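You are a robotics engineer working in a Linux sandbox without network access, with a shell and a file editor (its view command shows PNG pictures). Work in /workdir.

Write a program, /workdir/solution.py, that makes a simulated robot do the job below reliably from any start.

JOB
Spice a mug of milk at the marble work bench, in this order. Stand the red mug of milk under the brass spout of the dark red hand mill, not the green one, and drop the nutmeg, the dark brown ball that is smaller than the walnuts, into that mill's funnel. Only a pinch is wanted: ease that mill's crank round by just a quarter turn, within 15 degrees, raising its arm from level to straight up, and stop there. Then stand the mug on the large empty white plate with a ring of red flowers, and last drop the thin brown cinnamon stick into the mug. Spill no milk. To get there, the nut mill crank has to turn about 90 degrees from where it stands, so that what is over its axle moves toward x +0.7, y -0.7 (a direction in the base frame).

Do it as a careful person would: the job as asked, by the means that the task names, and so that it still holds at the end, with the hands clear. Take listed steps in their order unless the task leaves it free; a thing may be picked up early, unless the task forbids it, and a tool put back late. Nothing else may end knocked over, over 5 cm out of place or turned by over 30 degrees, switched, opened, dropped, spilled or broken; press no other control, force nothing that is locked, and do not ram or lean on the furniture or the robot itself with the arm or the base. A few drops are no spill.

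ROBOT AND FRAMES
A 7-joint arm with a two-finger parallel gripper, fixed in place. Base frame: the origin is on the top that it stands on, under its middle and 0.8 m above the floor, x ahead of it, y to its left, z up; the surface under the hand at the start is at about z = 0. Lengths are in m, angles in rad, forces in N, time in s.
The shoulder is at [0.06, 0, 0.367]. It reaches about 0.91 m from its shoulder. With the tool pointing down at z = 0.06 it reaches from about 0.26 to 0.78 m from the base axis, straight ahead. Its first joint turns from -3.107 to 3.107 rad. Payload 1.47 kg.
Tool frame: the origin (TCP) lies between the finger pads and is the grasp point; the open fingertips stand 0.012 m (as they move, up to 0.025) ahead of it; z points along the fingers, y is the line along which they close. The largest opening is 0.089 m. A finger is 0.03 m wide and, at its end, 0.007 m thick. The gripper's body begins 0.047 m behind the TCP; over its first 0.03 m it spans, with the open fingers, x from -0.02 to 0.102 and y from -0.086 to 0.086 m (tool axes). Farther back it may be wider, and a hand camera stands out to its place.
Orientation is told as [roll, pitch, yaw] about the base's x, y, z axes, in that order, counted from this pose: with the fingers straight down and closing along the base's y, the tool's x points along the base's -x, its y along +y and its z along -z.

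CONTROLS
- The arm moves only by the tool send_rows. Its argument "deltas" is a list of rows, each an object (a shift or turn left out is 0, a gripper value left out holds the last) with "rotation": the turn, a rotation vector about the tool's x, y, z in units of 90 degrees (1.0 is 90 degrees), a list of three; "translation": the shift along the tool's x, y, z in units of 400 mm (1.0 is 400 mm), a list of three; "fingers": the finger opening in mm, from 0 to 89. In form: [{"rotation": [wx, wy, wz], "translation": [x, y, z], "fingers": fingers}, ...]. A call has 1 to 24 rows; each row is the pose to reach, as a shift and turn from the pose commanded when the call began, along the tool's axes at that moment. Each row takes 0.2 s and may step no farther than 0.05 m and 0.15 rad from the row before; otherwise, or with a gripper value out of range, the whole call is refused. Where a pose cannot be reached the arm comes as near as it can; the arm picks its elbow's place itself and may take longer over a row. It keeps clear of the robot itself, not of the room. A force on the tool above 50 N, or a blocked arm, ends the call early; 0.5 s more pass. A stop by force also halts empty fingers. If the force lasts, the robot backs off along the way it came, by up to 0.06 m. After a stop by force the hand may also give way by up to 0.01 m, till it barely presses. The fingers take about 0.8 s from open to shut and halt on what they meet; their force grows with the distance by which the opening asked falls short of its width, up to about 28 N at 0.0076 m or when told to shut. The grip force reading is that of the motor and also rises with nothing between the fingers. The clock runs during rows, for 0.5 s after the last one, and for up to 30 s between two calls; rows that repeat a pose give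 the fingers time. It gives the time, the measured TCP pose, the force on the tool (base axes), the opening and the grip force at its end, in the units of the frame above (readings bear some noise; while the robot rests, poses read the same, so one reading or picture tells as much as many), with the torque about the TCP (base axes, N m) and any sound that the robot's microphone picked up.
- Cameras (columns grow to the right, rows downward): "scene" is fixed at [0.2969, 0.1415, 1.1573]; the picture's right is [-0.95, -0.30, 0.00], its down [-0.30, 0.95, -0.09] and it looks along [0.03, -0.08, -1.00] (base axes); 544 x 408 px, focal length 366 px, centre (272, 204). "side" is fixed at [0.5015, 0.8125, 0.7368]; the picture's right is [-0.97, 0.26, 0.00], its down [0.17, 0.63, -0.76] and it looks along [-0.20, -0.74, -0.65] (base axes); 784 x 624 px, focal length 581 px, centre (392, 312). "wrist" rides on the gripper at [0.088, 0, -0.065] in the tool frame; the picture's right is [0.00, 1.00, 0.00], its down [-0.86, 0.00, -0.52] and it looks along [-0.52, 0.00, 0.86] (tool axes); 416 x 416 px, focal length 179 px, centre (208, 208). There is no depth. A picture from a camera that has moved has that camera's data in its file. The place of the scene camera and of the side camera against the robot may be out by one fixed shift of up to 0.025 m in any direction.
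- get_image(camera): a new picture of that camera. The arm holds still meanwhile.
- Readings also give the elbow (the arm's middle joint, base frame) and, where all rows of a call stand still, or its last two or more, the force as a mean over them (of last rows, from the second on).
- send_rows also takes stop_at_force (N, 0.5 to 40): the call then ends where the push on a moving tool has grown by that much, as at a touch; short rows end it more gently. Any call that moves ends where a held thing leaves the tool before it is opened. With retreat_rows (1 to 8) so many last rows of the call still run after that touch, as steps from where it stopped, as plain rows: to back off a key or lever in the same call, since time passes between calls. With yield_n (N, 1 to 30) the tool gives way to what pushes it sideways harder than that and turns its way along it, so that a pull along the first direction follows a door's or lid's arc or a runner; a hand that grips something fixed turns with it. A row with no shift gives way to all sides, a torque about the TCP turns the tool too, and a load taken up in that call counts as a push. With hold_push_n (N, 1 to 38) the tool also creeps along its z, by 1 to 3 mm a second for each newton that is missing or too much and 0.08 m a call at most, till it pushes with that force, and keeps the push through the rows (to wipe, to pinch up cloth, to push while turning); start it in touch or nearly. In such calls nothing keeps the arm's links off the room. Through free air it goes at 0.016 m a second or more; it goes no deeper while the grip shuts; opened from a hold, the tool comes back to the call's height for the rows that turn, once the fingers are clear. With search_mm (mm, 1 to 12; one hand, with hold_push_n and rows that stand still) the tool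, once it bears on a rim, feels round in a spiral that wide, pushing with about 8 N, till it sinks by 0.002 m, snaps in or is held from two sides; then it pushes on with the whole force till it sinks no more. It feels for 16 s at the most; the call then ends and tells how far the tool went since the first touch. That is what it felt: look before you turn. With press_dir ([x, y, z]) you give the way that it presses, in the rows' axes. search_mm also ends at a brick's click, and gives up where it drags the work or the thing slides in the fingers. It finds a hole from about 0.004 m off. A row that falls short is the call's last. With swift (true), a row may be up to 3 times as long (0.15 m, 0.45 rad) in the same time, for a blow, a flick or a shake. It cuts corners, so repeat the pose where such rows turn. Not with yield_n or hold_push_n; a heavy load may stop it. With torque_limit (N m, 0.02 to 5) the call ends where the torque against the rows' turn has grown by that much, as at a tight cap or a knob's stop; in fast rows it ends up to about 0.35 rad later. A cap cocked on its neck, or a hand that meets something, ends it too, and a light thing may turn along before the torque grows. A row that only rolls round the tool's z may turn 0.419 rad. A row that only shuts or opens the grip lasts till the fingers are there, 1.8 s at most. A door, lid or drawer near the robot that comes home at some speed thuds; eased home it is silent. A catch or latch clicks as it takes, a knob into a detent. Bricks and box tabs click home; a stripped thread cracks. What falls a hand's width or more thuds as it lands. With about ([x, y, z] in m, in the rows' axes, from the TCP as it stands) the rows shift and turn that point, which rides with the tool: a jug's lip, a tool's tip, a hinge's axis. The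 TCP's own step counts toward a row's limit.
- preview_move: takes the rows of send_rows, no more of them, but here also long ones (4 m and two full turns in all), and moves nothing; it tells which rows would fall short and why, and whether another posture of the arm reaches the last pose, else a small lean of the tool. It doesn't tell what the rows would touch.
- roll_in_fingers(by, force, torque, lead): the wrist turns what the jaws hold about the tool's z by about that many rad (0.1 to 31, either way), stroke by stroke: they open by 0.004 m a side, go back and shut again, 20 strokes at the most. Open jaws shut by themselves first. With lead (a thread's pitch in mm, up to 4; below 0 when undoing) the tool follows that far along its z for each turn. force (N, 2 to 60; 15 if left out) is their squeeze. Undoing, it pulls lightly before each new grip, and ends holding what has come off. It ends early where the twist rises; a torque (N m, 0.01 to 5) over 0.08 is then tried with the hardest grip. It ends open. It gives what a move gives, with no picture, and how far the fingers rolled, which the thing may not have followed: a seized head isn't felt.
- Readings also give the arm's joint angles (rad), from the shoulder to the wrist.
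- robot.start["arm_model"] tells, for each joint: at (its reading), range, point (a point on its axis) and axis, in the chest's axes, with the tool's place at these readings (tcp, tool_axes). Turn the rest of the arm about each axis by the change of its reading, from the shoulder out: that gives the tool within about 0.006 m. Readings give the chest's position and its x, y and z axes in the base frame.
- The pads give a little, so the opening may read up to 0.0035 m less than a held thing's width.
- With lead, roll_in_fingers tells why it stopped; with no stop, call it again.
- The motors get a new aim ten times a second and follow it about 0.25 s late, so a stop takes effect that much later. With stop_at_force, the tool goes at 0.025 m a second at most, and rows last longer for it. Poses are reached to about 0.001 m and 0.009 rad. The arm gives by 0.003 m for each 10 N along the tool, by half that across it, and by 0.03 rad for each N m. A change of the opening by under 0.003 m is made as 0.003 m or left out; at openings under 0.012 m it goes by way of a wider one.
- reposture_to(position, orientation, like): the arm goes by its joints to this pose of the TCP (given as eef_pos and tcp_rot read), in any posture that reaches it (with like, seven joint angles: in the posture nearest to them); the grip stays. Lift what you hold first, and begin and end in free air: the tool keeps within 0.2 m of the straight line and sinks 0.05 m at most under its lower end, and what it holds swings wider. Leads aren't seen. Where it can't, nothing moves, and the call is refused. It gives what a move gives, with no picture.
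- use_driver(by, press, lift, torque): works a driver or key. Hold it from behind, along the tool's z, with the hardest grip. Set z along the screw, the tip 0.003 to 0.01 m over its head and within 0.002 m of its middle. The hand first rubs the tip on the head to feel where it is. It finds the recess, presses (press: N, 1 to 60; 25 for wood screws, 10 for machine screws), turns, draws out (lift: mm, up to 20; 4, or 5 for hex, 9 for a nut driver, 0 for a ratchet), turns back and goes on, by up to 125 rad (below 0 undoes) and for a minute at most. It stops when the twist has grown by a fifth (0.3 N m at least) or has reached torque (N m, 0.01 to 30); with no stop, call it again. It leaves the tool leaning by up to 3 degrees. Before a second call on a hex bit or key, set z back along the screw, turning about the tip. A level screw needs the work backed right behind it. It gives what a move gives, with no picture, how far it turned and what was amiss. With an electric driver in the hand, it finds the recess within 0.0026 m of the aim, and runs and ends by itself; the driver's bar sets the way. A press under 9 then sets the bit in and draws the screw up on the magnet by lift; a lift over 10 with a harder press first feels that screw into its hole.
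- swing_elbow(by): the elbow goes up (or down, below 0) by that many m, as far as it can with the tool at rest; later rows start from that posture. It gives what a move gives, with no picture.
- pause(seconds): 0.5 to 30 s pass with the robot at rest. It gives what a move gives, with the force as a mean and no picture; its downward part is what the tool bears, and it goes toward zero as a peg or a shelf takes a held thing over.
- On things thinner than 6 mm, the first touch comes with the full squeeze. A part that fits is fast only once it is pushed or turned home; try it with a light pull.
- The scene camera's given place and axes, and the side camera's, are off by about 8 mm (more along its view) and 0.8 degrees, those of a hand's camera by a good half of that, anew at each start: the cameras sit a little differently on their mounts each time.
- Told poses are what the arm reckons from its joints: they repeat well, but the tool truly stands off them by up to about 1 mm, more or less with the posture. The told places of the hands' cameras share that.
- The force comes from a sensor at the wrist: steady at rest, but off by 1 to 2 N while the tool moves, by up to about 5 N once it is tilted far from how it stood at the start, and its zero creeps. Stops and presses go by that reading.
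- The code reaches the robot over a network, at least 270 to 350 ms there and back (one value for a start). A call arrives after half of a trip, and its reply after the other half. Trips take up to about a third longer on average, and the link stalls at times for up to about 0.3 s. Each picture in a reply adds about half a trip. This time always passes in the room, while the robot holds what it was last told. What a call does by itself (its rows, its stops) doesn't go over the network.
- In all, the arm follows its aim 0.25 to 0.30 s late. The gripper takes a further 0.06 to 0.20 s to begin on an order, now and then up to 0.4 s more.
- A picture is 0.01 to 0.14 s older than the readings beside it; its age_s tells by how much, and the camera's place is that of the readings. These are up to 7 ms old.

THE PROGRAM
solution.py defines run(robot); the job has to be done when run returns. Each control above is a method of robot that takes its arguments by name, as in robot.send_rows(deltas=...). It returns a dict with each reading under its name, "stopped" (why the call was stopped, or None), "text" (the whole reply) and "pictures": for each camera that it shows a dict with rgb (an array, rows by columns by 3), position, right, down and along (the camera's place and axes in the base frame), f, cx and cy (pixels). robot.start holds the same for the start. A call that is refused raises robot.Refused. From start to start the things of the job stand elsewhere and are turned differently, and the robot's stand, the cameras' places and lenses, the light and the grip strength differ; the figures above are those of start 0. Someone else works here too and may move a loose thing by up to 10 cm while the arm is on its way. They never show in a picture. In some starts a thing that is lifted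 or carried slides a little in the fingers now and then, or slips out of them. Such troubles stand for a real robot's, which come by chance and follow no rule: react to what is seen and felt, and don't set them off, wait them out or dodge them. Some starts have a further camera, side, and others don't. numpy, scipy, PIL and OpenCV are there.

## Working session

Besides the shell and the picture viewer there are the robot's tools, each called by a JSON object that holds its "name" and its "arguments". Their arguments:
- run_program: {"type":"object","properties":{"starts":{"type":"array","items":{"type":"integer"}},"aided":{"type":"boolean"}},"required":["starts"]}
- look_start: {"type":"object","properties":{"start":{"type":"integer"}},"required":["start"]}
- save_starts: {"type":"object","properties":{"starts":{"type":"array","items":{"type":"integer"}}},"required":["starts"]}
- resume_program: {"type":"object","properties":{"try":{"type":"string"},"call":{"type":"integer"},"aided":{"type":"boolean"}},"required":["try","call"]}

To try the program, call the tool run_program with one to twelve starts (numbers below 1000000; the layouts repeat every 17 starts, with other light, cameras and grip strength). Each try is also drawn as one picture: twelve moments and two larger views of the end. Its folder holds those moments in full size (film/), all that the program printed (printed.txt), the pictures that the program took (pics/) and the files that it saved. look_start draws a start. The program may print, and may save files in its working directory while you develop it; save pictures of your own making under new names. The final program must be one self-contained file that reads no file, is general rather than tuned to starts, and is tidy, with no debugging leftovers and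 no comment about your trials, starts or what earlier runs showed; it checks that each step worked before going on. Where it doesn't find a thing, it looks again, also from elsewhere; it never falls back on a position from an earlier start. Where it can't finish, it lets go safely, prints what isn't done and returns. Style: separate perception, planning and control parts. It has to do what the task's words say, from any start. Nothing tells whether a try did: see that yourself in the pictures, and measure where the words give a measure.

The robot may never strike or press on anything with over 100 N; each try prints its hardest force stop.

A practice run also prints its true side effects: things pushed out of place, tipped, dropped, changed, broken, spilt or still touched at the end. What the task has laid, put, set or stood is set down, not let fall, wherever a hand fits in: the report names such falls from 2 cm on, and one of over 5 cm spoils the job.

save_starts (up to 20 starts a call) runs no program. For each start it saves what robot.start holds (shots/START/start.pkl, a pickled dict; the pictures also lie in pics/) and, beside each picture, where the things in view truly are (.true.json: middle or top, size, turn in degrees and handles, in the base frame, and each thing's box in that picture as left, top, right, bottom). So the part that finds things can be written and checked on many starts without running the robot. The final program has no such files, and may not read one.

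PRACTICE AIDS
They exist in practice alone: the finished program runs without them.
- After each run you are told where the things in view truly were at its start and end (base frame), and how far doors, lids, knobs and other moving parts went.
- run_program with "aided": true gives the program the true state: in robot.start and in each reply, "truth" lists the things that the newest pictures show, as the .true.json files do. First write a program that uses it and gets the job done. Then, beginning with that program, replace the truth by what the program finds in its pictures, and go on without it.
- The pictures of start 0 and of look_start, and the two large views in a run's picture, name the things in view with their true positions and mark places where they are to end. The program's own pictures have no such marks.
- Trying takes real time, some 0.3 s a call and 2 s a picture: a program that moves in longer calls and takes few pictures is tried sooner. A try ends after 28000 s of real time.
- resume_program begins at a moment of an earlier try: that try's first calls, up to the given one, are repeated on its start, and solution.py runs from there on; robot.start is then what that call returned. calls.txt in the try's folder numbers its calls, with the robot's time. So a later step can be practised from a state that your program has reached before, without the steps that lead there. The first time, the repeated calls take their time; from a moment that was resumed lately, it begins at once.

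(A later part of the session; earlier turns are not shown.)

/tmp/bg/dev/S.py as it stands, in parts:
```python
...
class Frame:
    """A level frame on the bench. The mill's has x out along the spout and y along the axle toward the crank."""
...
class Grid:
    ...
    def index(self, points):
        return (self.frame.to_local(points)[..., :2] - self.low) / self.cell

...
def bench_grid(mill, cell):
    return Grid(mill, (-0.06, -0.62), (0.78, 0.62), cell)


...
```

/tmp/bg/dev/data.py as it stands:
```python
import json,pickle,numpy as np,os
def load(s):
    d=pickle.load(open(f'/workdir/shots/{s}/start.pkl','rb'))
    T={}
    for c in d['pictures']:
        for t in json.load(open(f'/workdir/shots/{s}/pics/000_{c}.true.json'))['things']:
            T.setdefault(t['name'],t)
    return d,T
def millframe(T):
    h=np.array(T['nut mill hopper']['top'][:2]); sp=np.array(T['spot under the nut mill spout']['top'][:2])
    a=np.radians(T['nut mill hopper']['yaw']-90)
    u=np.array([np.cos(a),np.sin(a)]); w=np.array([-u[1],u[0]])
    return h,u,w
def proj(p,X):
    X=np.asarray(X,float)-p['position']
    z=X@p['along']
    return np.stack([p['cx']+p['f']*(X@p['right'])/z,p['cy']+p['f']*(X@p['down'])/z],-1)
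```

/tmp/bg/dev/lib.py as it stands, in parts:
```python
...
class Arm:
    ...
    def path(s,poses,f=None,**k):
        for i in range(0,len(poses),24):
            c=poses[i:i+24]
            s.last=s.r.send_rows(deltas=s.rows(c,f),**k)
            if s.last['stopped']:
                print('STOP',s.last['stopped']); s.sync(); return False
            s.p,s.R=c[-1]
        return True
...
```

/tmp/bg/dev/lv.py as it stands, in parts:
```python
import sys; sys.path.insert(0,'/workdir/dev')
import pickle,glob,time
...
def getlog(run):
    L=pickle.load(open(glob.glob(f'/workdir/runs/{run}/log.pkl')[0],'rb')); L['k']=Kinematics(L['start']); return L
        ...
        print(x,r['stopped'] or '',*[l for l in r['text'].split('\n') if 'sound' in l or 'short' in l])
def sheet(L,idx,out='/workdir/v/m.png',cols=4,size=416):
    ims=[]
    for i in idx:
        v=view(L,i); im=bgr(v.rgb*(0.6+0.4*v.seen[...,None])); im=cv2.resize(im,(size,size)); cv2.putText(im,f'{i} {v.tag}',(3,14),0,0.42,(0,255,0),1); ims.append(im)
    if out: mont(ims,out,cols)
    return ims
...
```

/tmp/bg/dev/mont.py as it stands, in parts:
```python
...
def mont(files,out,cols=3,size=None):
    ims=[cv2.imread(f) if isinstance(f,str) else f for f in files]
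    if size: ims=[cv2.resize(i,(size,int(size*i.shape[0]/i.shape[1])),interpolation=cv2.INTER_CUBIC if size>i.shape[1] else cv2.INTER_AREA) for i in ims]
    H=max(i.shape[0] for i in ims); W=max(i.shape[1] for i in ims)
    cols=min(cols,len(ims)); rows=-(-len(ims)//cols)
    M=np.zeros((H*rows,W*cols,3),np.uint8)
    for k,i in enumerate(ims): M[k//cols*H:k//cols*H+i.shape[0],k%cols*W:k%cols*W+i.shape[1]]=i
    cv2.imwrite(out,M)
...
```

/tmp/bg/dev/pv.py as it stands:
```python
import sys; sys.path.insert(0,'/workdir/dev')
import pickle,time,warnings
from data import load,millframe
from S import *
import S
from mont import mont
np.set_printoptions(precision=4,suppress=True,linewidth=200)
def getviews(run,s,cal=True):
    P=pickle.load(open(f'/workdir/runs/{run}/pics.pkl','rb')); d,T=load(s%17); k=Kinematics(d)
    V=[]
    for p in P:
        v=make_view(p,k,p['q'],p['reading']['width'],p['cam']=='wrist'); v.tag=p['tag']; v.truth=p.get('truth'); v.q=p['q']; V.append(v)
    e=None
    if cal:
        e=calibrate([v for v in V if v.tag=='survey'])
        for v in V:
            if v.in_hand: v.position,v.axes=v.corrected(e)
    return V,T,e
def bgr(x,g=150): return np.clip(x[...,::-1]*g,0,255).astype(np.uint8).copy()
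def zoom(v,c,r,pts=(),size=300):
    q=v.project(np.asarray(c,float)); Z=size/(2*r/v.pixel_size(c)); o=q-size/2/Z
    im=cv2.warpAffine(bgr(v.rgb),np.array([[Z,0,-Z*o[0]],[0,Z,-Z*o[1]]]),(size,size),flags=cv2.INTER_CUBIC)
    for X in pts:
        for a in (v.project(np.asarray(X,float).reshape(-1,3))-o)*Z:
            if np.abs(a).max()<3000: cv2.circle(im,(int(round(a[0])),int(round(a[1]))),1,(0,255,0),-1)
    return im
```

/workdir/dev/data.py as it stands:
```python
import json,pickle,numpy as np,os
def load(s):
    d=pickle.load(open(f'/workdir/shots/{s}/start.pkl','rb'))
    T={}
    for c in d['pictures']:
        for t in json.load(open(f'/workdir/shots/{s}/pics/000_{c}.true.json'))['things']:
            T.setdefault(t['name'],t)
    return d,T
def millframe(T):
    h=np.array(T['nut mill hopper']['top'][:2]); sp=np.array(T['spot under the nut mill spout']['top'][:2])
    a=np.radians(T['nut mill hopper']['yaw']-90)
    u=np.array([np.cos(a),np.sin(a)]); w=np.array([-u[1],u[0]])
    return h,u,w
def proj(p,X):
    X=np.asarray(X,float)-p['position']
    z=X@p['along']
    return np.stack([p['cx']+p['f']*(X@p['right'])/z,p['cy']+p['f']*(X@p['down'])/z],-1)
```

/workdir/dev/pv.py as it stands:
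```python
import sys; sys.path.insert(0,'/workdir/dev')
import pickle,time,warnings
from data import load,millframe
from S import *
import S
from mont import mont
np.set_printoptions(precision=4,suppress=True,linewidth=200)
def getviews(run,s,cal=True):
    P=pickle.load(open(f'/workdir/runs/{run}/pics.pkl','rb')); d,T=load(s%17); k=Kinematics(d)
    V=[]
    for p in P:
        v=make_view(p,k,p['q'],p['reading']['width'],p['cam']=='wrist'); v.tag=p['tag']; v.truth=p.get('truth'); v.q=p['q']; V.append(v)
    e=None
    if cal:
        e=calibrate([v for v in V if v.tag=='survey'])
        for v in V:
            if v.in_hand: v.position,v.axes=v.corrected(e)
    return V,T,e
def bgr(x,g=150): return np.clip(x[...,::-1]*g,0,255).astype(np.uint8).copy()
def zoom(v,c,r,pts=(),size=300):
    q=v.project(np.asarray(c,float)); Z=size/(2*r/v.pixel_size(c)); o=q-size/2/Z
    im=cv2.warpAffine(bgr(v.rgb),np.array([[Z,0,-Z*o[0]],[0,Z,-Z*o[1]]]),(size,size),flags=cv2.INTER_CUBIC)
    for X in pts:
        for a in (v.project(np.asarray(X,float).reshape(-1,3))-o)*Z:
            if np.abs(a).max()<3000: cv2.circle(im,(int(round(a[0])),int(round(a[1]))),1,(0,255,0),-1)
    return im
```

{"name": "run_program", "arguments": {"starts": [34,35,37,38,39,41,44,45,46,47,48,49]}}

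```text
start 34: the program ran to its end; ended at 293 s after 166 calls; force stops 0; side effects: none; picture: runs/009_start34/film.png
truly, at the start (base frame, m): enamel mug middle [0.447, 0.094, 0.038], turned 28.0 degrees; spot under the nut mill spout top [0.576, -0.152, 0.0], turned -135.0 degrees; nutmeg middle [0.231, 0.21, 0.009], turned -155.0 degrees; nut mill hopper top [0.651, -0.226, 0.23], turned -135.0 degrees; nut mill crank middle [0.527, -0.261, 0.19], turned to -0.0 degrees (shut 0.0, open 360.0); dessert plate middle [0.354, 0.316, 0.011], turned -169.0 degrees; cinnamon stick middle [0.217, -0.005, 0.005], turned 2.0 degrees
truly, at the end (base frame, m): enamel mug middle [0.35, 0.332, 0.044], turned 100.0 degrees; spot under the nut mill spout top [0.576, -0.152, 0.0], turned -135.0 degrees; nutmeg middle [9.126, -26.872, -100.792], turned -142.0 degrees; nut mill hopper top [0.651, -0.226, 0.23], turned -135.0 degrees; nut mill crank middle [0.571, -0.304, 0.253], turned to 88.8 degrees (shut 0.0, open 360.0); dessert plate middle [0.354, 0.316, 0.011], turned -169.0 degrees; cinnamon stick middle [0.354, 0.318, 0.021], turned -34.0 degrees; garlic clove middle [0.255, 0.099, 0.011], turned -135.0 degrees; bench cloth middle [0.577, 0.228, 0.001], its own corners [[0.574, 0.341, 0.001], [0.467, 0.22, 0.001], [0.47, 0.214, 0.002], [0.574, 0.337, 0.003]], 56% lying open; rock salt lump middle [0.682, 0.329, 0.012], turned -135.0 degrees; rock salt lump middle [0.689, 0.354, 0.012], turned 105.0 degrees; salt saucer middle [0.693, 0.34, 0.008], turned -136.0 degrees; rock salt lump middle [0.707, 0.336, 0.012], turned -15.0 degrees
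truly, parts that move: nut mill crank turns from 0 (shut) to 360 (open) degrees: -0 at the start, -0.3 to 88.8 on the way, 88.8 at the end; nutcracker lever turns from -75 (shut) to 11 (open) degrees: -75 at the start, -75 to -75 on the way, -75 at the end; coffee mill crank turns from 0 (shut) to 360 (open) degrees: 90 at the start, 90 to 90 on the way, 90 at the end; coffee machine start button slides from 0 (shut) to 2 (open) mm: -0 at the start, -0 to -0 on the way, -0 at the end
Trouble: the mug has slid in the fingers.
The job is done.
sags [0, 2, 0, 0, 0, 0, 0, 0, 0, 0, 10, 8, 8, 8, 0, 0, 0, 0, 0, 0, 0, 0, 0, 0, 0, 0, 0, 0, 0, 0]
wall 1148 calls 166 pics 62

start 35: the program ran to its end; ended at 213 s after 133 calls; force stops 0; side effects: none; picture: runs/009_start35/film.png
truly, at the start (base frame, m): enamel mug middle [0.411, 0.142, 0.038], turned -153.0 degrees; spot under the nut mill spout top [0.576, -0.152, 0.0], turned -135.0 degrees; nutmeg middle [0.385, -0.028, 0.009], turned 130.0 degrees; nut mill hopper top [0.651, -0.226, 0.23], turned -135.0 degrees; nut mill crank middle [0.527, -0.261, 0.19], turned to -0.0 degrees (shut 0.0, open 360.0); dessert plate middle [0.346, 0.35, 0.011], turned 74.0 degrees; cinnamon stick middle [0.418, 0.023, 0.005], turned -114.0 degrees
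truly, at the end (base frame, m): enamel mug middle [0.578, -0.167, 0.038], turned -81.0 degrees; spot under the nut mill spout top [0.576, -0.152, 0.0], turned -135.0 degrees; nutmeg middle [0.384, -0.027, 0.009], turned 115.0 degrees; nut mill hopper top [0.651, -0.226, 0.23], turned -135.0 degrees; nut mill crank middle [0.527, -0.261, 0.19], turned to -0.0 degrees (shut 0.0, open 360.0); dessert plate middle [0.346, 0.35, 0.011], turned 74.0 degrees; cinnamon stick middle [0.418, 0.023, 0.005], turned -114.0 degrees; coffee bean tin middle [0.375, -0.163, 0.043], turned -135.0 degrees; soup spoon middle [0.233, -0.106, 0.003], turned -45.0 degrees; garlic clove middle [0.255, 0.099, 0.011], turned -135.0 degrees; coffee cup middle [0.114, -0.195, 0.033], turned -179.0 degrees; coffee saucer middle [0.124, -0.194, 0.008], turned -133.0 degrees; grounds cup middle [0.378, -0.35, 0.018], turned -135.0 degrees; bench cloth middle [0.577, 0.228, 0.001], its own corners [[0.574, 0.341, 0.001], [0.467, 0.22, 0.001], [0.47, 0.214, 0.002], [0.574, 0.337, 0.003]], 56% lying open; walnut middle [0.723, 0.101, 0.025], turned -104.0 degrees; nutcracker lever middle [0.757, -0.092, 0.235], turned to -75.0 degrees (shut -75.0, open 11.0)
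truly, parts that move: nut mill crank turns from 0 (shut) to 360 (open) degrees: -0 at the start, -0 to -0 on the way, -0 at the end; nutcracker lever turns from -75 (shut) to 11 (open) degrees: -75 at the start, -75 to -75 on the way, -75 at the end; coffee mill crank turns from 0 (shut) to 360 (open) degrees: 90 at the start, 90 to 90 on the way, 90 at the end
Trouble: the mug has slid in the fingers.
Trouble: no free way to the funnel.
Trouble: no free way to the funnel.
Trouble: no free way to the funnel.
Trouble: no free way to the funnel.
Trouble: no free way to the funnel.
Trouble: no free way to the funnel.
Not done: drop the nutmeg into the funnel; turn the crank by a quarter turn; stand the mug on the plate; drop the cinnamon stick into the mug; leave the mug standing on the plate.
sags [-2, 0, 0, 0, 0, 0, 0, 0, 0, 0, 10, 0, 0, 0, 0, 0, 0, 0, 0, 0]
wall 830 calls 133 pics 34

start 37: the program ran to its end; ended at 333 s after 198 calls; force stops 0; side effects: none; picture: runs/009_start37/film.png
truly, at the start (base frame, m): enamel mug middle [0.439, 0.144, 0.038], turned -129.0 degrees; spot under the nut mill spout top [0.576, -0.152, 0.0], turned -135.0 degrees; nutmeg middle [0.541, 0.114, 0.009], turned 7.0 degrees; nut mill hopper top [0.651, -0.226, 0.23], turned -135.0 degrees; nut mill crank middle [0.527, -0.261, 0.19], turned to -0.0 degrees (shut 0.0, open 360.0); dessert plate middle [0.375, 0.339, 0.011], turned 149.0 degrees; cinnamon stick middle [0.196, 0.077, 0.005], turned -110.0 degrees
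truly, at the end (base frame, m): enamel mug middle [0.368, 0.353, 0.044], turned 112.0 degrees; spot under the nut mill spout top [0.576, -0.152, 0.0], turned -135.0 degrees; nutmeg middle [9.131, -26.876, -100.801], turned 23.0 degrees; nut mill hopper top [0.651, -0.226, 0.23], turned -135.0 degrees; nut mill crank middle [0.572, -0.306, 0.253], turned to 90.7 degrees (shut 0.0, open 360.0); dessert plate middle [0.375, 0.339, 0.011], turned 149.0 degrees; cinnamon stick middle [0.375, 0.339, 0.022], turned -160.0 degrees; bench cloth middle [0.574, 0.211, 0.002], its own corners [[0.57, 0.324, 0.001], [0.465, 0.202, 0.001], [0.466, 0.197, 0.002], [0.57, 0.32, 0.003]], 55% lying open; garlic clove middle [0.255, 0.099, 0.011], turned -135.0 degrees; rock salt lump middle [0.682, 0.329, 0.012], turned -135.0 degrees; rock salt lump middle [0.689, 0.354, 0.012], turned 105.0 degrees; salt saucer middle [0.693, 0.34, 0.008], turned -136.0 degrees; rock salt lump middle [0.707, 0.336, 0.012], turned -15.0 degrees
truly, parts that move: nut mill crank turns from 0 (shut) to 360 (open) degrees: -0 at the start, -0 to 90.7 on the way, 90.7 at the end; nutcracker lever turns from -75 (shut) to 11 (open) degrees: -75 at the start, -75 to -75 on the way, -75 at the end; coffee mill crank turns from 0 (shut) to 360 (open) degrees: 90 at the start, 90 to 90 on the way, 90 at the end; coffee machine start button slides from 0 (shut) to 2 (open) mm: -0 at the start, -0 to -0 on the way, -0 at the end
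Trouble: the mug has slid in the fingers.
The job is done.
sags [0, 0, 2, 34, 0, 0, 0, 0, 0, 0, 0, 2, 0, 0, 0, 0, 0, 0, 0, 0, 0, 8, 0, 0, 0, 0, 0, 0, 0, 0, 0, 0, 0, 0, 0, 0, 0, 0, 0, 0, 0, 0, 0]
wall 1500 calls 198 pics 73

start 38: the program ran to its end; ended at 176 s after 110 calls; force stops 0; side effects: none; picture: runs/009_start38/film.png
truly, at the start (base frame, m): enamel mug middle [0.261, 0.237, 0.038], turned -179.0 degrees; spot under the nut mill spout top [0.612, -0.117, 0.0], turned -135.0 degrees; nutmeg middle [0.195, 0.026, 0.009], turned 103.0 degrees; nut mill hopper top [0.686, -0.191, 0.23], turned -135.0 degrees; nut mill crank middle [0.563, -0.226, 0.19], turned to -0.0 degrees (shut 0.0, open 360.0); dessert plate middle [0.51, 0.542, 0.011], turned -153.0 degrees; cinnamon stick middle [0.357, 0.12, 0.005], turned 43.0 degrees
truly, at the end (base frame, m): enamel mug middle [0.617, -0.131, 0.038], turned -86.0 degrees; spot under the nut mill spout top [0.612, -0.117, 0.0], turned -135.0 degrees; nutmeg middle [0.219, 0.011, 0.009], turned 138.0 degrees; nut mill hopper top [0.686, -0.191, 0.23], turned -135.0 degrees; nut mill crank middle [0.563, -0.226, 0.19], turned to -0.0 degrees (shut 0.0, open 360.0); dessert plate middle [0.51, 0.542, 0.011], turned -153.0 degrees; cinnamon stick middle [0.357, 0.12, 0.005], turned 43.0 degrees; soup spoon middle [0.269, -0.071, 0.003], turned -45.0 degrees; garlic clove middle [0.29, 0.134, 0.011], turned -135.0 degrees; coffee cup middle [0.149, -0.159, 0.033], turned -179.0 degrees; coffee saucer middle [0.159, -0.159, 0.008], turned -133.0 degrees; coffee bean tin middle [0.41, -0.127, 0.043], turned -135.0 degrees; coffee saucer middle [0.074, -0.244, 0.008], turned -135.0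 degrees; ground coffee tin middle [0.198, -0.339, 0.043], turned -135.0 degrees; grounds cup middle [0.414, -0.315, 0.018], turned -135.0 degrees; teaspoon middle [-0.007, -0.346, 0.003], turned -45.0 degrees
truly, parts that move: nut mill crank turns from 0 (shut) to 360 (open) degrees: -0 at the start, -0 to -0 on the way, -0 at the end; nutcracker lever turns from -75 (shut) to 11 (open) degrees: -75 at the start, -75 to -75 on the way, -75 at the end; coffee mill crank turns from 0 (shut) to 360 (open) degrees: 90 at the start, 90 to 90 on the way, 90 at the end
Trouble: no free way to the funnel.
Trouble: no free way to the funnel.
Trouble: no free way to the funnel.
Trouble: no free way to the funnel.
Trouble: no free way to the funnel.
Trouble: no free way to the funnel.
Not done: drop the nutmeg into the funnel; turn the crank by a quarter turn; stand the mug on the plate; drop the cinnamon stick into the mug; leave the mug standing on the plate.
sags [0, 0, 0, 0, 0, 0, 0, 0, 0, 0, 0, -2, 0, 0, 0, 0, 0, -2]
wall 658 calls 110 pics 29

start 39: the program ran to its end; ended at 372 s after 209 calls; force stops 0; side effects: none; picture: runs/009_start39/film.png
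truly, at the start (base frame, m): enamel mug middle [0.317, -0.027, 0.038], turned 82.0 degrees; spot under the nut mill spout top [0.576, -0.152, 0.0], turned -135.0 degrees; nutmeg middle [0.356, 0.176, 0.009], turned 112.0 degrees; nut mill hopper top [0.651, -0.226, 0.23], turned -135.0 degrees; nut mill crank middle [0.527, -0.261, 0.19], turned to -0.0 degrees (shut 0.0, open 360.0); dessert plate middle [0.473, 0.489, 0.011], turned -58.0 degrees; cinnamon stick middle [0.201, 0.224, 0.005], turned 166.0 degrees
truly, at the end (base frame, m): enamel mug middle [0.462, 0.48, 0.044], turned -142.0 degrees; spot under the nut mill spout top [0.576, -0.152, 0.0], turned -135.0 degrees; nutmeg middle [9.134, -26.87, -100.795], turned -93.0 degrees; nut mill hopper top [0.651, -0.226, 0.23], turned -135.0 degrees; nut mill crank middle [0.572, -0.305, 0.253], turned to 90.0 degrees (shut 0.0, open 360.0); dessert plate middle [0.473, 0.489, 0.011], turned -58.0 degrees; cinnamon stick middle [0.475, 0.49, 0.022], turned -146.0 degrees; rock salt lump middle [0.689, 0.354, 0.012], turned 105.0 degrees; rock salt lump middle [0.682, 0.329, 0.012], turned -135.0 degrees; salt saucer middle [0.693, 0.34, 0.008], turned -136.0 degrees; rock salt lump middle [0.707, 0.336, 0.012], turned -15.0 degrees; bench cloth middle [0.577, 0.228, 0.001], its own corners [[0.574, 0.341, 0.001], [0.467, 0.22, 0.001], [0.47, 0.214, 0.002], [0.574, 0.337, 0.003]], 56% lying open; brass mortar middle [0.806, 0.255, 0.039], turned -135.0 degrees
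truly, parts that move: nut mill crank turns from 0 (shut) to 360 (open) degrees: -0 at the start, -0 to 90 on the way, 90 at the end; nutcracker lever turns from -75 (shut) to 11 (open) degrees: -75 at the start, -75 to -75 on the way, -75 at the end; coffee mill crank turns from 0 (shut) to 360 (open) degrees: 90 at the start, 90 to 90 on the way, 90 at the end; coffee machine start button slides from 0 (shut) to 2 (open) mm: -0 at the start, -0 to -0 on the way, -0 at the end
Trouble: the mug has slid in the fingers.
Trouble: the mug has slid in the fingers.
The job is done.
sags [0, 0, 0, 2, 38, 0, 2, 0, 0, 0, 0, 12, 0, 0, 8, 0, 0, 0, 0, 0, 0, 0, 0, 0, 0, 0, 0, 0, 0, 0, 0, 0, 0, 0, 0, 0, 2, 0, 0, 0, 0, 0, 2, 0]
wall 1547 calls 209 pics 76

start 41: the program ran to its end; ended at 361 s after 209 calls; force stops 0; side effects: none; picture: runs/009_start41/film.png
truly, at the start (base frame, m): enamel mug middle [0.432, 0.078, 0.038], turned 140.0 degrees; spot under the nut mill spout top [0.576, -0.152, 0.0], turned -135.0 degrees; nutmeg middle [0.261, -0.043, 0.009], turned -73.0 degrees; nut mill hopper top [0.651, -0.226, 0.23], turned -135.0 degrees; nut mill crank middle [0.527, -0.261, 0.19], turned to -0.0 degrees (shut 0.0, open 360.0); dessert plate middle [0.308, 0.252, 0.011], turned -142.0 degrees; cinnamon stick middle [0.29, 0.03, 0.005], turned -111.0 degrees
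truly, at the end (base frame, m): enamel mug middle [0.318, 0.243, 0.044], turned -40.0 degrees; spot under the nut mill spout top [0.576, -0.152, 0.0], turned -135.0 degrees; nutmeg middle [9.135, -26.869, -100.796], turned -86.0 degrees; nut mill hopper top [0.651, -0.226, 0.23], turned -135.0 degrees; nut mill crank middle [0.571, -0.304, 0.253], turned to 88.7 degrees (shut 0.0, open 360.0); dessert plate middle [0.308, 0.252, 0.011], turned -142.0 degrees; cinnamon stick middle [0.306, 0.253, 0.027], turned -67.0 degrees; garlic clove middle [0.255, 0.099, 0.011], turned -135.0 degrees; bench cloth middle [0.577, 0.228, 0.001], its own corners [[0.574, 0.341, 0.001], [0.467, 0.22, 0.001], [0.47, 0.214, 0.002], [0.574, 0.337, 0.003]], 56% lying open; soup spoon middle [0.233, -0.106, 0.003], turned -45.0 degrees; rock salt lump middle [0.682, 0.329, 0.012], turned -135.0 degrees; rock salt lump middle [0.689, 0.354, 0.012], turned 105.0 degrees; salt saucer middle [0.693, 0.34, 0.008], turned -136.0 degrees
truly, parts that move: nut mill crank turns from 0 (shut) to 360 (open) degrees: -0 at the start, -0 to 88.7 on the way, 88.7 at the end; nutcracker lever turns from -75 (shut) to 11 (open) degrees: -75 at the start, -75 to -75 on the way, -75 at the end; coffee mill crank turns from 0 (shut) to 360 (open) degrees: 90 at the start, 90 to 90 on the way, 90 at the end; coffee machine start button slides from 0 (shut) to 2 (open) mm: -0 at the start, -0 to -0 on the way, -0 at the end
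Trouble: the mug has slid in the fingers.
Trouble: the mug has slid in the fingers.
The job is done.
sags [2, 2, 2, 2, 2, 2, 2, 2, 2, 2, 2, 2, 8, 10, 10, 8, 0, 4, 4, 4, 4, 8, 4, 6, 6, 6, 4, 2, 2, 4, 2, 2, 2, 2, 2, 4, 4, 4, 4, 4, 2, 4]
wall 1545 calls 209 pics 75

start 44: the program ran to its end; ended at 347 s after 209 calls; force stops 0; side effects: none; picture: runs/009_start44/film.png
truly, at the start (base frame, m): enamel mug middle [0.459, 0.028, 0.038], turned -102.0 degrees; spot under the nut mill spout top [0.541, -0.187, 0.0], turned -135.0 degrees; nutmeg middle [0.331, -0.021, 0.009], turned -111.0 degrees; nut mill hopper top [0.615, -0.262, 0.23], turned -135.0 degrees; nut mill crank middle [0.492, -0.296, 0.19], turned to -0.0 degrees (shut 0.0, open 360.0); dessert plate middle [0.401, 0.333, 0.011], turned 139.0 degrees; cinnamon stick middle [0.278, 0.119, 0.005], turned -148.0 degrees
truly, at the end (base frame, m): enamel mug middle [0.411, 0.328, 0.044], turned -16.0 degrees; spot under the nut mill spout top [0.541, -0.187, 0.0], turned -135.0 degrees; nutmeg middle [9.096, -26.907, -100.793], turned -18.0 degrees; nut mill hopper top [0.615, -0.262, 0.23], turned -135.0 degrees; nut mill crank middle [0.537, -0.341, 0.253], turned to 90.5 degrees (shut 0.0, open 360.0); dessert plate middle [0.401, 0.333, 0.011], turned 139.0 degrees; cinnamon stick middle [0.398, 0.333, 0.021], turned -60.0 degrees; bench cloth middle [0.541, 0.193, 0.001], its own corners [[0.539, 0.305, 0.001], [0.432, 0.185, 0.001], [0.434, 0.179, 0.002], [0.539, 0.301, 0.003]], 56% lying open; rock salt lump middle [0.647, 0.294, 0.012], turned -135.0 degrees; rock salt lump middle [0.654, 0.319, 0.012], turned 105.0 degrees; salt saucer middle [0.658, 0.304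, 0.008], turned -136.0 degrees; rock salt lump middle [0.672, 0.3, 0.012], turned -15.0 degrees; garlic clove middle [0.219, 0.064, 0.011], turned -135.0 degrees; walnut middle [0.698, 0.103, 0.025], turned -50.0 degrees; brass mortar middle [0.771, 0.219, 0.039], turned -135.0 degrees; walnut middle [0.688, 0.066, 0.025], turned -104.0 degrees
truly, parts that move: nut mill crank turns from 0 (shut) to 360 (open) degrees: -0 at the start, -0 to 90.5 on the way, 90.5 at the end; nutcracker lever turns from -75 (shut) to 11 (open) degrees: -75 at the start, -75 to -75 on the way, -75 at the end; coffee mill crank turns from 0 (shut) to 360 (open) degrees: 90 at the start, 90 to 90 on the way, 90 at the end; coffee machine start button slides from 0 (shut) to 2 (open) mm: -0 at the start, -0 to -0 on the way, -0 at the end
Trouble: the mug has slid in the fingers.
Trouble: the mug has slid in the fingers.
The job is done.
sags [-2, 0, 0, 0, 0, 0, 0, 12, -2, -2, -2, -2, -2, -2, -2, 12, 0, 0, 0, 0, 0, -4, 0, 0, 0, 0, 0, 0, 0, 0, 0, 0, 0, 0, 0, 0, 0, 0, 0, 0, 0, 0, 0, 0]
wall 1548 calls 209 pics 76

start 45: the program ran to its end; ended at 160 s after 99 calls; force stops 0; side effects: none; picture: runs/009_start45/film.png
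truly, at the start (base frame, m): enamel mug middle [0.436, 0.1, 0.038], turned -91.0 degrees; spot under the nut mill spout top [0.612, -0.117, 0.0], turned -135.0 degrees; nutmeg middle [0.293, -0.023, 0.009], turned -57.0 degrees; nut mill hopper top [0.686, -0.191, 0.23], turned -135.0 degrees; nut mill crank middle [0.563, -0.226, 0.19], turned to -0.0 degrees (shut 0.0, open 360.0); dessert plate middle [0.583, 0.564, 0.011], turned 132.0 degrees; cinnamon stick middle [0.353, 0.239, 0.005], turned -15.0 degrees; coffee mill crank middle [0.417, -0.46, 0.263], turned to 90.0 degrees (shut 0.0, open 360.0)
truly, at the end (base frame, m): enamel mug middle [0.627, -0.12, 0.038], turned -12.0 degrees; spot under the nut mill spout top [0.612, -0.117, 0.0], turned -135.0 degrees; nutmeg middle [0.303, -0.033, 0.009], turned -42.0 degrees; nut mill hopper top [0.686, -0.191, 0.23], turned -135.0 degrees; nut mill crank middle [0.563, -0.226, 0.19], turned to -0.0 degrees (shut 0.0, open 360.0); dessert plate middle [0.583, 0.564, 0.011], turned 132.0 degrees; cinnamon stick middle [0.353, 0.239, 0.005], turned -15.0 degrees; soup spoon middle [0.269, -0.071, 0.003], turned -45.0 degrees; coffee bean tin middle [0.41, -0.127, 0.043], turned -135.0 degrees; garlic clove middle [0.29, 0.134, 0.011], turned -135.0 degrees; coffee cup middle [0.149, -0.159, 0.033], turned -179.0 degrees; coffee saucer middle [0.159, -0.159, 0.008], turned -133.0 degrees; grounds cup middle [0.414, -0.315, 0.018], turned -135.0 degrees; coffee cup middle [0.065, -0.247, 0.033], turned -165.0 degrees; coffee saucer middle [0.074, -0.244, 0.008], turned -135.0 degrees; ground coffee tin middle [0.198, -0.339, 0.043], turned -135.0 degrees
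truly, parts that move: nut mill crank turns from 0 (shut) to 360 (open) degrees: -0 at the start, -0 to -0 on the way, -0 at the end; coffee mill crank turns from 0 (shut) to 360 (open) degrees: 90 at the start, 90 to 90 on the way, 90 at the end; nutcracker lever turns from -75 (shut) to 11 (open) degrees: -75 at the start, -75 to -75 on the way, -75 at the end
Trouble: no free way to the funnel.
Trouble: no free way to the funnel.
Trouble: no free way to the funnel.
Trouble: no free way to the funnel.
Trouble: no free way to the funnel.
Trouble: no free way to the funnel.
Not done: drop the nutmeg into the funnel; turn the crank by a quarter turn; stand the mug on the plate; drop the cinnamon stick into the mug; leave the mug standing on the plate.
sags [-2, 0, 0, 0, 0, 0, 0, 0, 0, -2, 0, 0]
wall 584 calls 99 pics 23

start 46: the program ran to its end; ended at 417 s after 235 calls; force stops 0; side effects: none; picture: runs/009_start46/film.png
truly, at the start (base frame, m): enamel mug middle [0.324, 0.236, 0.038], turned -46.0 degrees; spot under the nut mill spout top [0.541, -0.117, 0.0], turned -135.0 degrees; nutmeg middle [0.27, 0.078, 0.009], turned -138.0 degrees; nut mill hopper top [0.615, -0.191, 0.23], turned -135.0 degrees; nut mill crank middle [0.492, -0.226, 0.19], turned to -0.0 degrees (shut 0.0, open 360.0); dessert plate middle [0.413, 0.465, 0.011], turned 115.0 degrees; cinnamon stick middle [0.362, 0.151, 0.005], turned 38.0 degrees
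truly, at the end (base frame, m): enamel mug middle [0.421, 0.475, 0.044], turned 62.0 degrees; spot under the nut mill spout top [0.541, -0.117, 0.0], turned -135.0 degrees; nutmeg middle [9.088, -26.827, -100.806], turned -167.0 degrees; nut mill hopper top [0.615, -0.191, 0.23], turned -135.0 degrees; nut mill crank middle [0.535, -0.269, 0.253], turned to 88.6 degrees (shut 0.0, open 360.0); dessert plate middle [0.413, 0.465, 0.011], turned 115.0 degrees; cinnamon stick middle [0.414, 0.463, 0.025], turned 89.0 degrees; bench cloth middle [0.541, 0.264, 0.001], its own corners [[0.539, 0.376, 0.001], [0.432, 0.255, 0.001], [0.434, 0.25, 0.002], [0.539, 0.372, 0.003]], 56% lying open; rock salt lump middle [0.654, 0.389, 0.012], turned 105.0 degrees; rock salt lump middle [0.647, 0.364, 0.012], turned -135.0 degrees; salt saucer middle [0.658, 0.375, 0.008], turned -136.0 degrees; rock salt lump middle [0.672, 0.371, 0.012], turned -15.0 degrees; garlic clove middle [0.219, 0.134, 0.011], turned -135.0 degrees; brass mortar middle [0.771, 0.29, 0.039], turned -135.0 degrees; walnut middle [0.698, 0.174, 0.025], turned -50.0 degrees
truly, parts that move: nut mill crank turns from 0 (shut) to 360 (open) degrees: -0 at the start, -0 to 88.6 on the way, 88.6 at the end; nutcracker lever turns from -75 (shut) to 11 (open) degrees: -75 at the start, -75 to -75 on the way, -75 at the end; coffee mill crank turns from 0 (shut) to 360 (open) degrees: 90 at the start, 90 to 90 on the way, 90 at the end; coffee machine start button slides from 0 (shut) to 2 (open) mm: -0 at the start, -0 to -0 on the way, -0 at the end
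Trouble: the mug has slid in the fingers.
Trouble: the mug has slid in the fingers.
The job is done.
sags [0, 0, 0, 0, 0, 0, 0, -2, 0, -2, 0, 0, 0, 10, 0, 8, 8, 0, 0, 0, 10, 0, 0, 2, 0, 2, 0, 0, 2, 2, 0, 2, 0, 0, 0, 0, 2, 0, 2, 0, 2, 2, 0, 2, 2, 2, 0, 0, 0, 2, 2]
wall 1606 calls 235 pics 88

start 47: the program ran to its end; ended at 316 s after 167 calls; force stops 0; side effects: none; picture: runs/009_start47/film.png
truly, at the start (base frame, m): enamel mug middle [0.444, 0.028, 0.038], turned -160.0 degrees; spot under the nut mill spout top [0.541, -0.187, 0.0], turned -135.0 degrees; nutmeg middle [0.285, -0.126, 0.009], turned 1.0 degrees; nut mill hopper top [0.615, -0.262, 0.23], turned -135.0 degrees; nut mill crank middle [0.492, -0.296, 0.19], turned to -0.0 degrees (shut 0.0, open 360.0); dessert plate middle [0.49, 0.472, 0.011], turned -123.0 degrees; cinnamon stick middle [0.279, 0.025, 0.005], turned -83.0 degrees
truly, at the end (base frame, m): enamel mug middle [0.505, 0.469, 0.044], turned -5.0 degrees; spot under the nut mill spout top [0.541, -0.187, 0.0], turned -135.0 degrees; nutmeg middle [9.095, -26.909, -100.793], turned 179.0 degrees; nut mill hopper top [0.615, -0.262, 0.23], turned -135.0 degrees; nut mill crank middle [0.536, -0.341, 0.253], turned to 90.1 degrees (shut 0.0, open 360.0); dessert plate middle [0.49, 0.472, 0.011], turned -123.0 degrees; cinnamon stick middle [0.493, 0.469, 0.025], turned -128.0 degrees; rock salt lump middle [0.654, 0.319, 0.012], turned 105.0 degrees; rock salt lump middle [0.647, 0.294, 0.012], turned -135.0 degrees; salt saucer middle [0.658, 0.304, 0.008], turned -136.0 degrees; rock salt lump middle [0.672, 0.3, 0.012], turned -15.0 degrees; bench cloth middle [0.541, 0.193, 0.001],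 its own corners [[0.539, 0.305, 0.001], [0.432, 0.185, 0.001], [0.434, 0.179, 0.002], [0.539, 0.301, 0.003]], 56% lying open; brass mortar middle [0.771, 0.219, 0.039], turned -135.0 degrees
truly, parts that move: nut mill crank turns from 0 (shut) to 360 (open) degrees: -0 at the start, -0 to 90.1 on the way, 90.1 at the end; nutcracker lever turns from -75 (shut) to 11 (open) degrees: -75 at the start, -75 to -75 on the way, -75 at the end; coffee mill crank turns from 0 (shut) to 360 (open) degrees: 90 at the start, 90 to 90 on the way, 90 at the end; coffee machine start button slides from 0 (shut) to 2 (open) mm: -0 at the start, -0 to -0 on the way, -0 at the end
The job is done.
sags [0, 0, 0, 0, 0, 0, 0, 0, 0, 0, 6, 2, 2, 2, 2, 2, 0, 0, 2, 2, 2, 2, 2, 2, 2, 2, 2, 0, 0, 2, 2, 2, 2, 2]
wall 1196 calls 167 pics 60

start 48: the program ran to its end; ended at 323 s after 190 calls; force stops 0; side effects: none; picture: runs/009_start48/film.png
truly, at the start (base frame, m): enamel mug middle [0.28, 0.264, 0.038], turned 47.0 degrees; spot under the nut mill spout top [0.541, -0.187, 0.0], turned -135.0 degrees; nutmeg middle [0.397, 0.028, 0.009], turned -76.0 degrees; nut mill hopper top [0.615, -0.262, 0.23], turned -135.0 degrees; nut mill crank middle [0.492, -0.296, 0.19], turned to -0.0 degrees (shut 0.0, open 360.0); dessert plate middle [0.446, 0.47, 0.011], turned -123.0 degrees; cinnamon stick middle [0.291, 0.043, 0.005], turned -80.0 degrees; coffee mill crank middle [0.346, -0.531, 0.263], turned to 90.0 degrees (shut 0.0, open 360.0)
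truly, at the end (base frame, m): enamel mug middle [0.44, 0.456, 0.044], turned -116.0 degrees; spot under the nut mill spout top [0.541, -0.187, 0.0], turned -135.0 degrees; nutmeg middle [9.1, -26.904, -100.798], turned -90.0 degrees; nut mill hopper top [0.615, -0.262, 0.23], turned -135.0 degrees; nut mill crank middle [0.536, -0.34, 0.253], turned to 89.6 degrees (shut 0.0, open 360.0); dessert plate middle [0.446, 0.47, 0.011], turned -123.0 degrees; cinnamon stick middle [0.446, 0.471, 0.023], turned -121.0 degrees; rock salt lump middle [0.654, 0.319, 0.012], turned 105.0 degrees; rock salt lump middle [0.647, 0.294, 0.012], turned -135.0 degrees; salt saucer middle [0.658, 0.304, 0.008], turned -136.0 degrees; rock salt lump middle [0.672, 0.3, 0.012], turned -15.0 degrees; bench cloth middle [0.541, 0.193, 0.001], its own corners [[0.539, 0.305, 0.001], [0.432, 0.185, 0.001], [0.434, 0.179, 0.002], [0.539, 0.301, 0.003]], 56% lying open; brass mortar middle [0.771, 0.219, 0.039], turned -135.0 degrees
truly, parts that move: nut mill crank turns from 0 (shut) to 360 (open) degrees: -0 at the start, -0.7 to 89.6 on the way, 89.6 at the end; coffee mill crank turns from 0 (shut) to 360 (open) degrees: 90 at the start, 90 to 90 on the way, 90 at the end; nutcracker lever turns from -75 (shut) to 11 (open) degrees: -75 at the start, -75 to -75 on the way, -75 at the end; coffee machine start button slides from 0 (shut) to 2 (open) mm: -0 at the start, -0 to -0 on the way, -0 at the end
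The job is done.
sags [0, 0, 0, 0, 0, -2, 0, 0, 0, 0, 0, 0, 0, 0, 0, 0, 0, 0, 0, -2, -2, -2, -2, 0, -2, -2, -2, -2, -2, -2, -2, -2, -2, -2, 0, -2, -2, 0, 0, -2, -2, 0, 0, 0]
wall 1359 calls 190 pics 74

start 49: the program ran to its end; ended at 363 s after 218 calls; force stops 0; side effects: none; picture: runs/009_start49/film.png
truly, at the start (base frame, m): enamel mug middle [0.349, 0.146, 0.038], turned 35.0 degrees; spot under the nut mill spout top [0.576, -0.152, 0.0], turned -135.0 degrees; nutmeg middle [0.272, 0.042, 0.009], turned -55.0 degrees; nut mill hopper top [0.651, -0.226, 0.23], turned -135.0 degrees; nut mill crank middle [0.527, -0.261, 0.19], turned to -0.0 degrees (shut 0.0, open 360.0); dessert plate middle [0.398, 0.393, 0.011], turned 143.0 degrees; cinnamon stick middle [0.282, 0.215, 0.005], turned -155.0 degrees
truly, at the end (base frame, m): enamel mug middle [0.379, 0.388, 0.044], turned -157.0 degrees; spot under the nut mill spout top [0.576, -0.152, 0.0], turned -135.0 degrees; nutmeg middle [9.129, -26.871, -100.792], turned -94.0 degrees; nut mill hopper top [0.651, -0.226, 0.23], turned -135.0 degrees; nut mill crank middle [0.572, -0.306, 0.253], turned to 90.9 degrees (shut 0.0, open 360.0); dessert plate middle [0.398, 0.393, 0.011], turned 143.0 degrees; cinnamon stick middle [0.394, 0.396, 0.024], turned -163.0 degrees; bench cloth middle [0.577, 0.228, 0.001], its own corners [[0.574, 0.341, 0.001], [0.467, 0.22, 0.001], [0.47, 0.214, 0.002], [0.574, 0.337, 0.003]], 56% lying open; rock salt lump middle [0.682, 0.329, 0.012], turned -135.0 degrees; rock salt lump middle [0.689, 0.354, 0.012], turned 105.0 degrees; salt saucer middle [0.693, 0.34, 0.008], turned -136.0 degrees; garlic clove middle [0.255, 0.099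, 0.011], turned -135.0 degrees; rock salt lump middle [0.707, 0.336, 0.012], turned -15.0 degrees
truly, parts that move: nut mill crank turns from 0 (shut) to 360 (open) degrees: -0 at the start, -0.9 to 90.9 on the way, 90.9 at the end; nutcracker lever turns from -75 (shut) to 11 (open) degrees: -75 at the start, -75 to -75 on the way, -75 at the end; coffee mill crank turns from 0 (shut) to 360 (open) degrees: 90 at the start, 90 to 90 on the way, 90 at the end; coffee machine start button slides from 0 (shut) to 2 (open) mm: -0 at the start, -0 to -0 on the way, -0 at the end
Trouble: the mug has slid in the fingers.
Trouble: the mug has slid in the fingers.
The job is done.
sags [2, 2, 2, 2, 2, 2, 0, 0, 0, 0, 0, 10, 0, 0, 0, 0, 0, 0, 0, 0, 0, 0, 0, 2, 2, 10, 0, 0, 0, 0, 2, 2, 0, 2, 0, 0, 0, 0, 0, 0, 0, 2, 2, 2, 2]
wall 1614 calls 218 pics 80
```

```bash
cd /workdir && export OMP_NUM_THREADS=1 OPENBLAS_NUM_THREADS=1 && grep -v "wall " /tmp/seeds.txt | cut -c1-170; cat > /tmp/a.py <<'E'
import sys; sys.path.insert(0,'/workdir/dev')
from lv import *
import os
ims=[]
for d in sorted(glob.glob('/workdir/runs/009_*')):
    run=os.path.basename(d); L=getlog(run); r=L['relief']; mill=Frame(*L['mill']); g=bench_grid(mill,0.003)
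    im=cv2.applyColorMap(np.uint8(np.clip(r/0.17,0,1)*255),cv2.COLORMAP_JET); cv2.putText(im,run,(3,14),0,0.5,(255,255,255),1)
    c=np.int32(g.index(np.zeros(3))[::-1]); cv2.circle(im,tuple(c),4,(255,255,255),1); ims.append(im)
    print(run,mill.origin[:2],round(np.degrees(mill.yaw),1))
mont(ims,'/workdir/v/m.png',4)
E
python3 /tmp/a.py; python3 dev/lv.py 009_start45 52 100 | cut -c1-200
```

```text
== 0 1 The job is done.
== 1 1 The job is done.
== 3 1 The job is done.
== 4 1 The job is done.
== 5 1 The job is done.
== 6 1 The job is done.
== 7 1 The job is done.
== 8 1 The job is done.
== 9 1 The job is done.
== 10 1 The job is done.
== 11 1 The job is done.
== 12 1 The job is done.
== 13 1 The job is done.
== 14 1 The job is done.
== 15 1 The job is done.
== 16 1 The job is done.
== 0 2 The job is done.
== 1 2 The job is done.
== 3 2 The job is done.
== 4 2 The job is done.
== 5 2 The job is done.
== 6 2 The job is done.
== 7 2 The job is done.
== 8 2 The job is done.
== 9 2 The job is done.
== 10 2 The job is done.
== 11 2 The job is done.
== 12 2     route None [-1.3   1.14 -2.44  2.48  0.54  1.89  2.75] [ 1.24  0.31  0.17  2.42 -0.95  1.02 -0.44] [0.044 0.052]
    route None [-1.3   1.14 -2.44  2.48  0.54  1.89  2.75] [ 0.81  0.37  0.61  2.41 -1.06  1.15 -0.36] [0.044 0.052]
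The job is done.
== 13 2 The job is done.
== 14 2 The job is done.
== 15 2 The job is done.
== 16 2 The job is done.
009_start34 [ 0.65  -0.227] 135.0
009_start35 [ 0.65  -0.227] 135.2
009_start37 [ 0.652 -0.227] 135.8
009_start38 [ 0.689 -0.19 ] 133.8
009_start39 [ 0.652 -0.228] 135.2
009_start41 [ 0.651 -0.225] 135.4
009_start44 [ 0.616 -0.264] 135.3
009_start45 [ 0.686 -0.191] 135.1
009_start46 [ 0.617 -0.191] 134.3
009_start47 [ 0.616 -0.263] 135.4
009_start48 [ 0.616 -0.263] 134.8
009_start49 [ 0.651 -0.226] 135.4
52 pick<nutmeg_to_funnel t112 p[ 0.302 -0.037  0.128] w88.4 g0 F[ 0.1 -0.2  0. ] q[ 0.65  0.47 -1.13  2.52 -2.33 -0.73 -0.12] dq0.01 
53 pick<nutmeg_to_funnel PIC
54 move<follow<pick<nutmeg_to_funnel t114 p[ 0.297 -0.028  0.054] w48.3 g0 F[ 0.  -0.3  0.1] 
55 feel<pick<nutmeg_to_funnel t117 p[ 0.295 -0.024  0.025] w48.3 g0 F[0.3 0.  1. ] stopped in row 10: the force on the tool changed by as much as was asked; the commanded pose now lies on the row's li
56 grip<pinch<pick<nutmeg_to_funnel t119 p[ 0.295 -0.025  0.027] w19.5 g0 F[-1.3 -1.6  8.1] 
57 grip<pinch<pick<nutmeg_to_funnel t120 p[ 0.295 -0.025  0.027] w16.8 g10 F[-2.4 -1.6  8.3] 
58 grip<pinch<pick<nutmeg_to_funnel t122 p[ 0.295 -0.025  0.027] w17.2 g6 F[-1.3 -1.7  7.9] 
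59 grip<pinch<pick<nutmeg_to_funnel t123 p[ 0.295 -0.025  0.027] w16.8 g15 F[-1.3 -1.9  8.4] 
60 move<follow<take_along<pick<nutmeg_to_funnel t125 p[ 0.303 -0.037  0.125] w16.8 g15 F[ 0.  -0.1 -0.1] 
61 bring_over<nutmeg_to_funnel t128 p[ 0.417 -0.011  0.219] w16.8 g15 F[ 0.5 -0.4  0.4] q[ 0.79  0.46 -1.41  2.48 -1.88 -1.02 -0.15] dq0.04 
62 bring_over<nutmeg_to_funnel REFUSED it found no way there; nothing moved [ 0.819  0.145 -1.445  2.429 -1.281 -0.098  0.364] [ 0.522 -0.232  0.268]
63 bring_over<nutmeg_to_funnel t130 p[ 0.623 -0.23   0.379] w16.8 g14 F[ 2.2 -0.2  0.8] q[ 0.47  0.36 -1.23  2.   -1.53 -0.54 -0.27] dq0.05 
64 bring_over<nutmeg_to_funnel REFUSED it found no way there; nothing moved [-0.177  0.261 -0.044  1.759 -0.38   0.728  0.803] [ 0.673 -0.178  0.366]
65 bring_over<nutmeg_to_funnel REFUSED it found no way there; nothing moved [ 0.332  0.381 -0.597  1.65  -0.213  0.844  0.968] [ 0.676 -0.175  0.366]
66 bring_over<nutmeg_to_funnel REFUSED it found no way there; nothing moved [ 0.068  0.339 -0.279  1.642 -0.372  0.872  1.064] [ 0.676 -0.175  0.366]
67 bring_over<nutmeg_to_funnel REFUSED it found no way there; nothing moved [ 0.251  0.366 -0.5    1.643 -0.264  0.853 -2.144] [ 0.677 -0.176  0.367]
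68 bring_over<nutmeg_to_funnel REFUSED it found no way there; nothing moved [ 0.477  0.347 -0.786  1.772 -0.022  0.687  0.575] [ 0.673 -0.178  0.366]
69 bring_over<nutmeg_to_funnel REFUSED it found no way there; nothing moved [ 0.413  0.328 -0.711  1.771 -0.073  0.688  0.607] [ 0.673 -0.178  0.366]
70 bring_over<nutmeg_to_funnel REFUSED it found no way there; nothing moved [ 0.466  0.305 -0.799  1.837  0.158  0.604  0.16 ] [ 0.67  -0.181  0.366]
71 bring_over<nutmeg_to_funnel REFUSED it found no way there; nothing moved [ 0.334  0.272 -0.65   1.839  0.065  0.599  0.222] [ 0.67  -0.181  0.366]
72 bring_over<nutmeg_to_funnel REFUSED it found no way there; nothing moved [ 0.521  0.446 -0.837  1.654 -0.053  0.831  0.869] [ 0.676 -0.175  0.366]
73 bring_over<nutmeg_to_funnel REFUSED it found no way there; nothing moved [ 0.477  0.347 -0.786  1.772 -0.022  0.687  0.575] [ 0.673 -0.178  0.366]
74 bring_over<nutmeg_to_funnel REFUSED it found no way there; nothing moved [ 0.466  0.305 -0.799  1.837  0.158  0.604  0.16 ] [ 0.67  -0.181  0.366]
75 bring_over<nutmeg_to_funnel REFUSED it found no way there; nothing moved [ 0.334  0.272 -0.65   1.839  0.065  0.599  0.222] [ 0.67  -0.181  0.366]
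76 bring_over<nutmeg_to_funnel REFUSED it found no way there; nothing moved [ 0.22   0.252 -0.523  1.839 -0.002  0.598  0.267] [ 0.67  -0.181  0.366]
77 bring_over<nutmeg_to_funnel REFUSED it found no way there; nothing moved [ 0.521  0.446 -0.837  1.654 -0.053  0.831  0.869] [ 0.676 -0.175  0.366]
78 bring_over<nutmeg_to_funnel REFUSED it found no way there; nothing moved [ 0.477  0.347 -0.786  1.772 -0.022  0.687  0.575] [ 0.673 -0.178  0.366]
79 bring_over<nutmeg_to_funnel REFUSED it found no way there; nothing moved [ 0.334  0.272 -0.65   1.839  0.065  0.599  0.222] [ 0.67  -0.181  0.366]
80 bring_over<nutmeg_to_funnel REFUSED it found no way there; nothing moved [ 0.521  0.446 -0.837  1.654 -0.053  0.831  0.869] [ 0.676 -0.175  0.366]
81 bring_over<nutmeg_to_funnel REFUSED it found no way there; nothing moved [ 0.273  0.3   -0.551  1.764 -0.16   0.696 -2.479] [ 0.673 -0.178  0.367]
82 bring_over<nutmeg_to_funnel REFUSED it found no way there; nothing moved [ 0.173  0.351 -0.404  1.646 -0.315  0.86   1.03 ] [ 0.676 -0.175  0.366]
83 bring_over<nutmeg_to_funnel REFUSED it found no way there; nothing moved [ 0.477  0.347 -0.786  1.772 -0.022  0.687  0.575] [ 0.673 -0.178  0.366]
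84 bring_over<nutmeg_to_funnel REFUSED it found no way there; nothing moved [ 0.329  0.308 -0.614  1.77  -0.13   0.692  0.644] [ 0.673 -0.178  0.366]
85 bring_over<nutmeg_to_funnel REFUSED it found no way there; nothing moved [ 0.334  0.272 -0.65   1.839  0.065  0.599  0.222] [ 0.67  -0.181  0.366]
86 bring_over<nutmeg_to_funnel REFUSED it found no way there; nothing moved [ 0.568  0.344 -0.919  1.834  0.251  0.614  0.099] [ 0.67  -0.181  0.366]
87 bring_over<nutmeg_to_funnel REFUSED it found no way there; nothing moved [ 0.521  0.446 -0.837  1.654 -0.053  0.831  0.869] [ 0.676 -0.175  0.366]
88 bring_over<nutmeg_to_funnel REFUSED it found no way there; nothing moved [ 0.477  0.347 -0.786  1.772 -0.022  0.687  0.575] [ 0.673 -0.178  0.366]
89 bring_over<nutmeg_to_funnel REFUSED it found no way there; nothing moved [ 0.334  0.272 -0.65   1.839  0.065  0.599  0.222] [ 0.67  -0.181  0.366]
90 bring_over<nutmeg_to_funnel REFUSED it found no way there; nothing moved [ 0.521  0.446 -0.837  1.654 -0.053  0.831  0.869] [ 0.676 -0.175  0.366]
91 bring_over<nutmeg_to_funnel REFUSED it found no way there; nothing moved [ 0.395  0.398 -0.676  1.652 -0.166  0.839  0.939] [ 0.676 -0.175  0.366]
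92 bring_over<nutmeg_to_funnel REFUSED it found no way there; nothing moved [-0.164  0.261 -0.059  1.759 -0.375  0.727  0.8  ] [ 0.673 -0.178  0.366]
93 put_back<<lambda> t147 p[0.589 0.013 0.279] w16.8 g15 F[ 0.7 -0.5  0. ] q[ 0.64  0.35 -1.02  2.14 -1.73 -0.65 -0.04] dq0.04 
94 put_back<<lambda> t148 p[ 0.305 -0.035  0.127] w16.8 g14 F[ 0.1 -0.2  0.1] q[ 0.61  0.45 -1.05  2.48 -2.41 -0.72 -0.18] dq0.01 
95 feel<put_back<<lambda> t155 p[ 0.305 -0.035  0.028] w16.8 g14 F[ 0.1 -0.3 -0.1] 
96 feel<put_back<<lambda> t156 p[ 0.306 -0.036  0.027] w16.8 g15 F[-0.3 -0.7  1.2] stopped in row 1: the force on the tool changed by as much as was asked; the commanded pose now lies on the row's lin
97 grip<put_back<<lambda> t157 p[ 0.306 -0.035  0.027] w47.7 g0 F[ 0.  -0.2  0.1] 
98 move<follow<put_back<<lambda> t160 p[ 0.305 -0.035  0.127] w47.7 g0 F[ 0.   0.  -0.1] 
```

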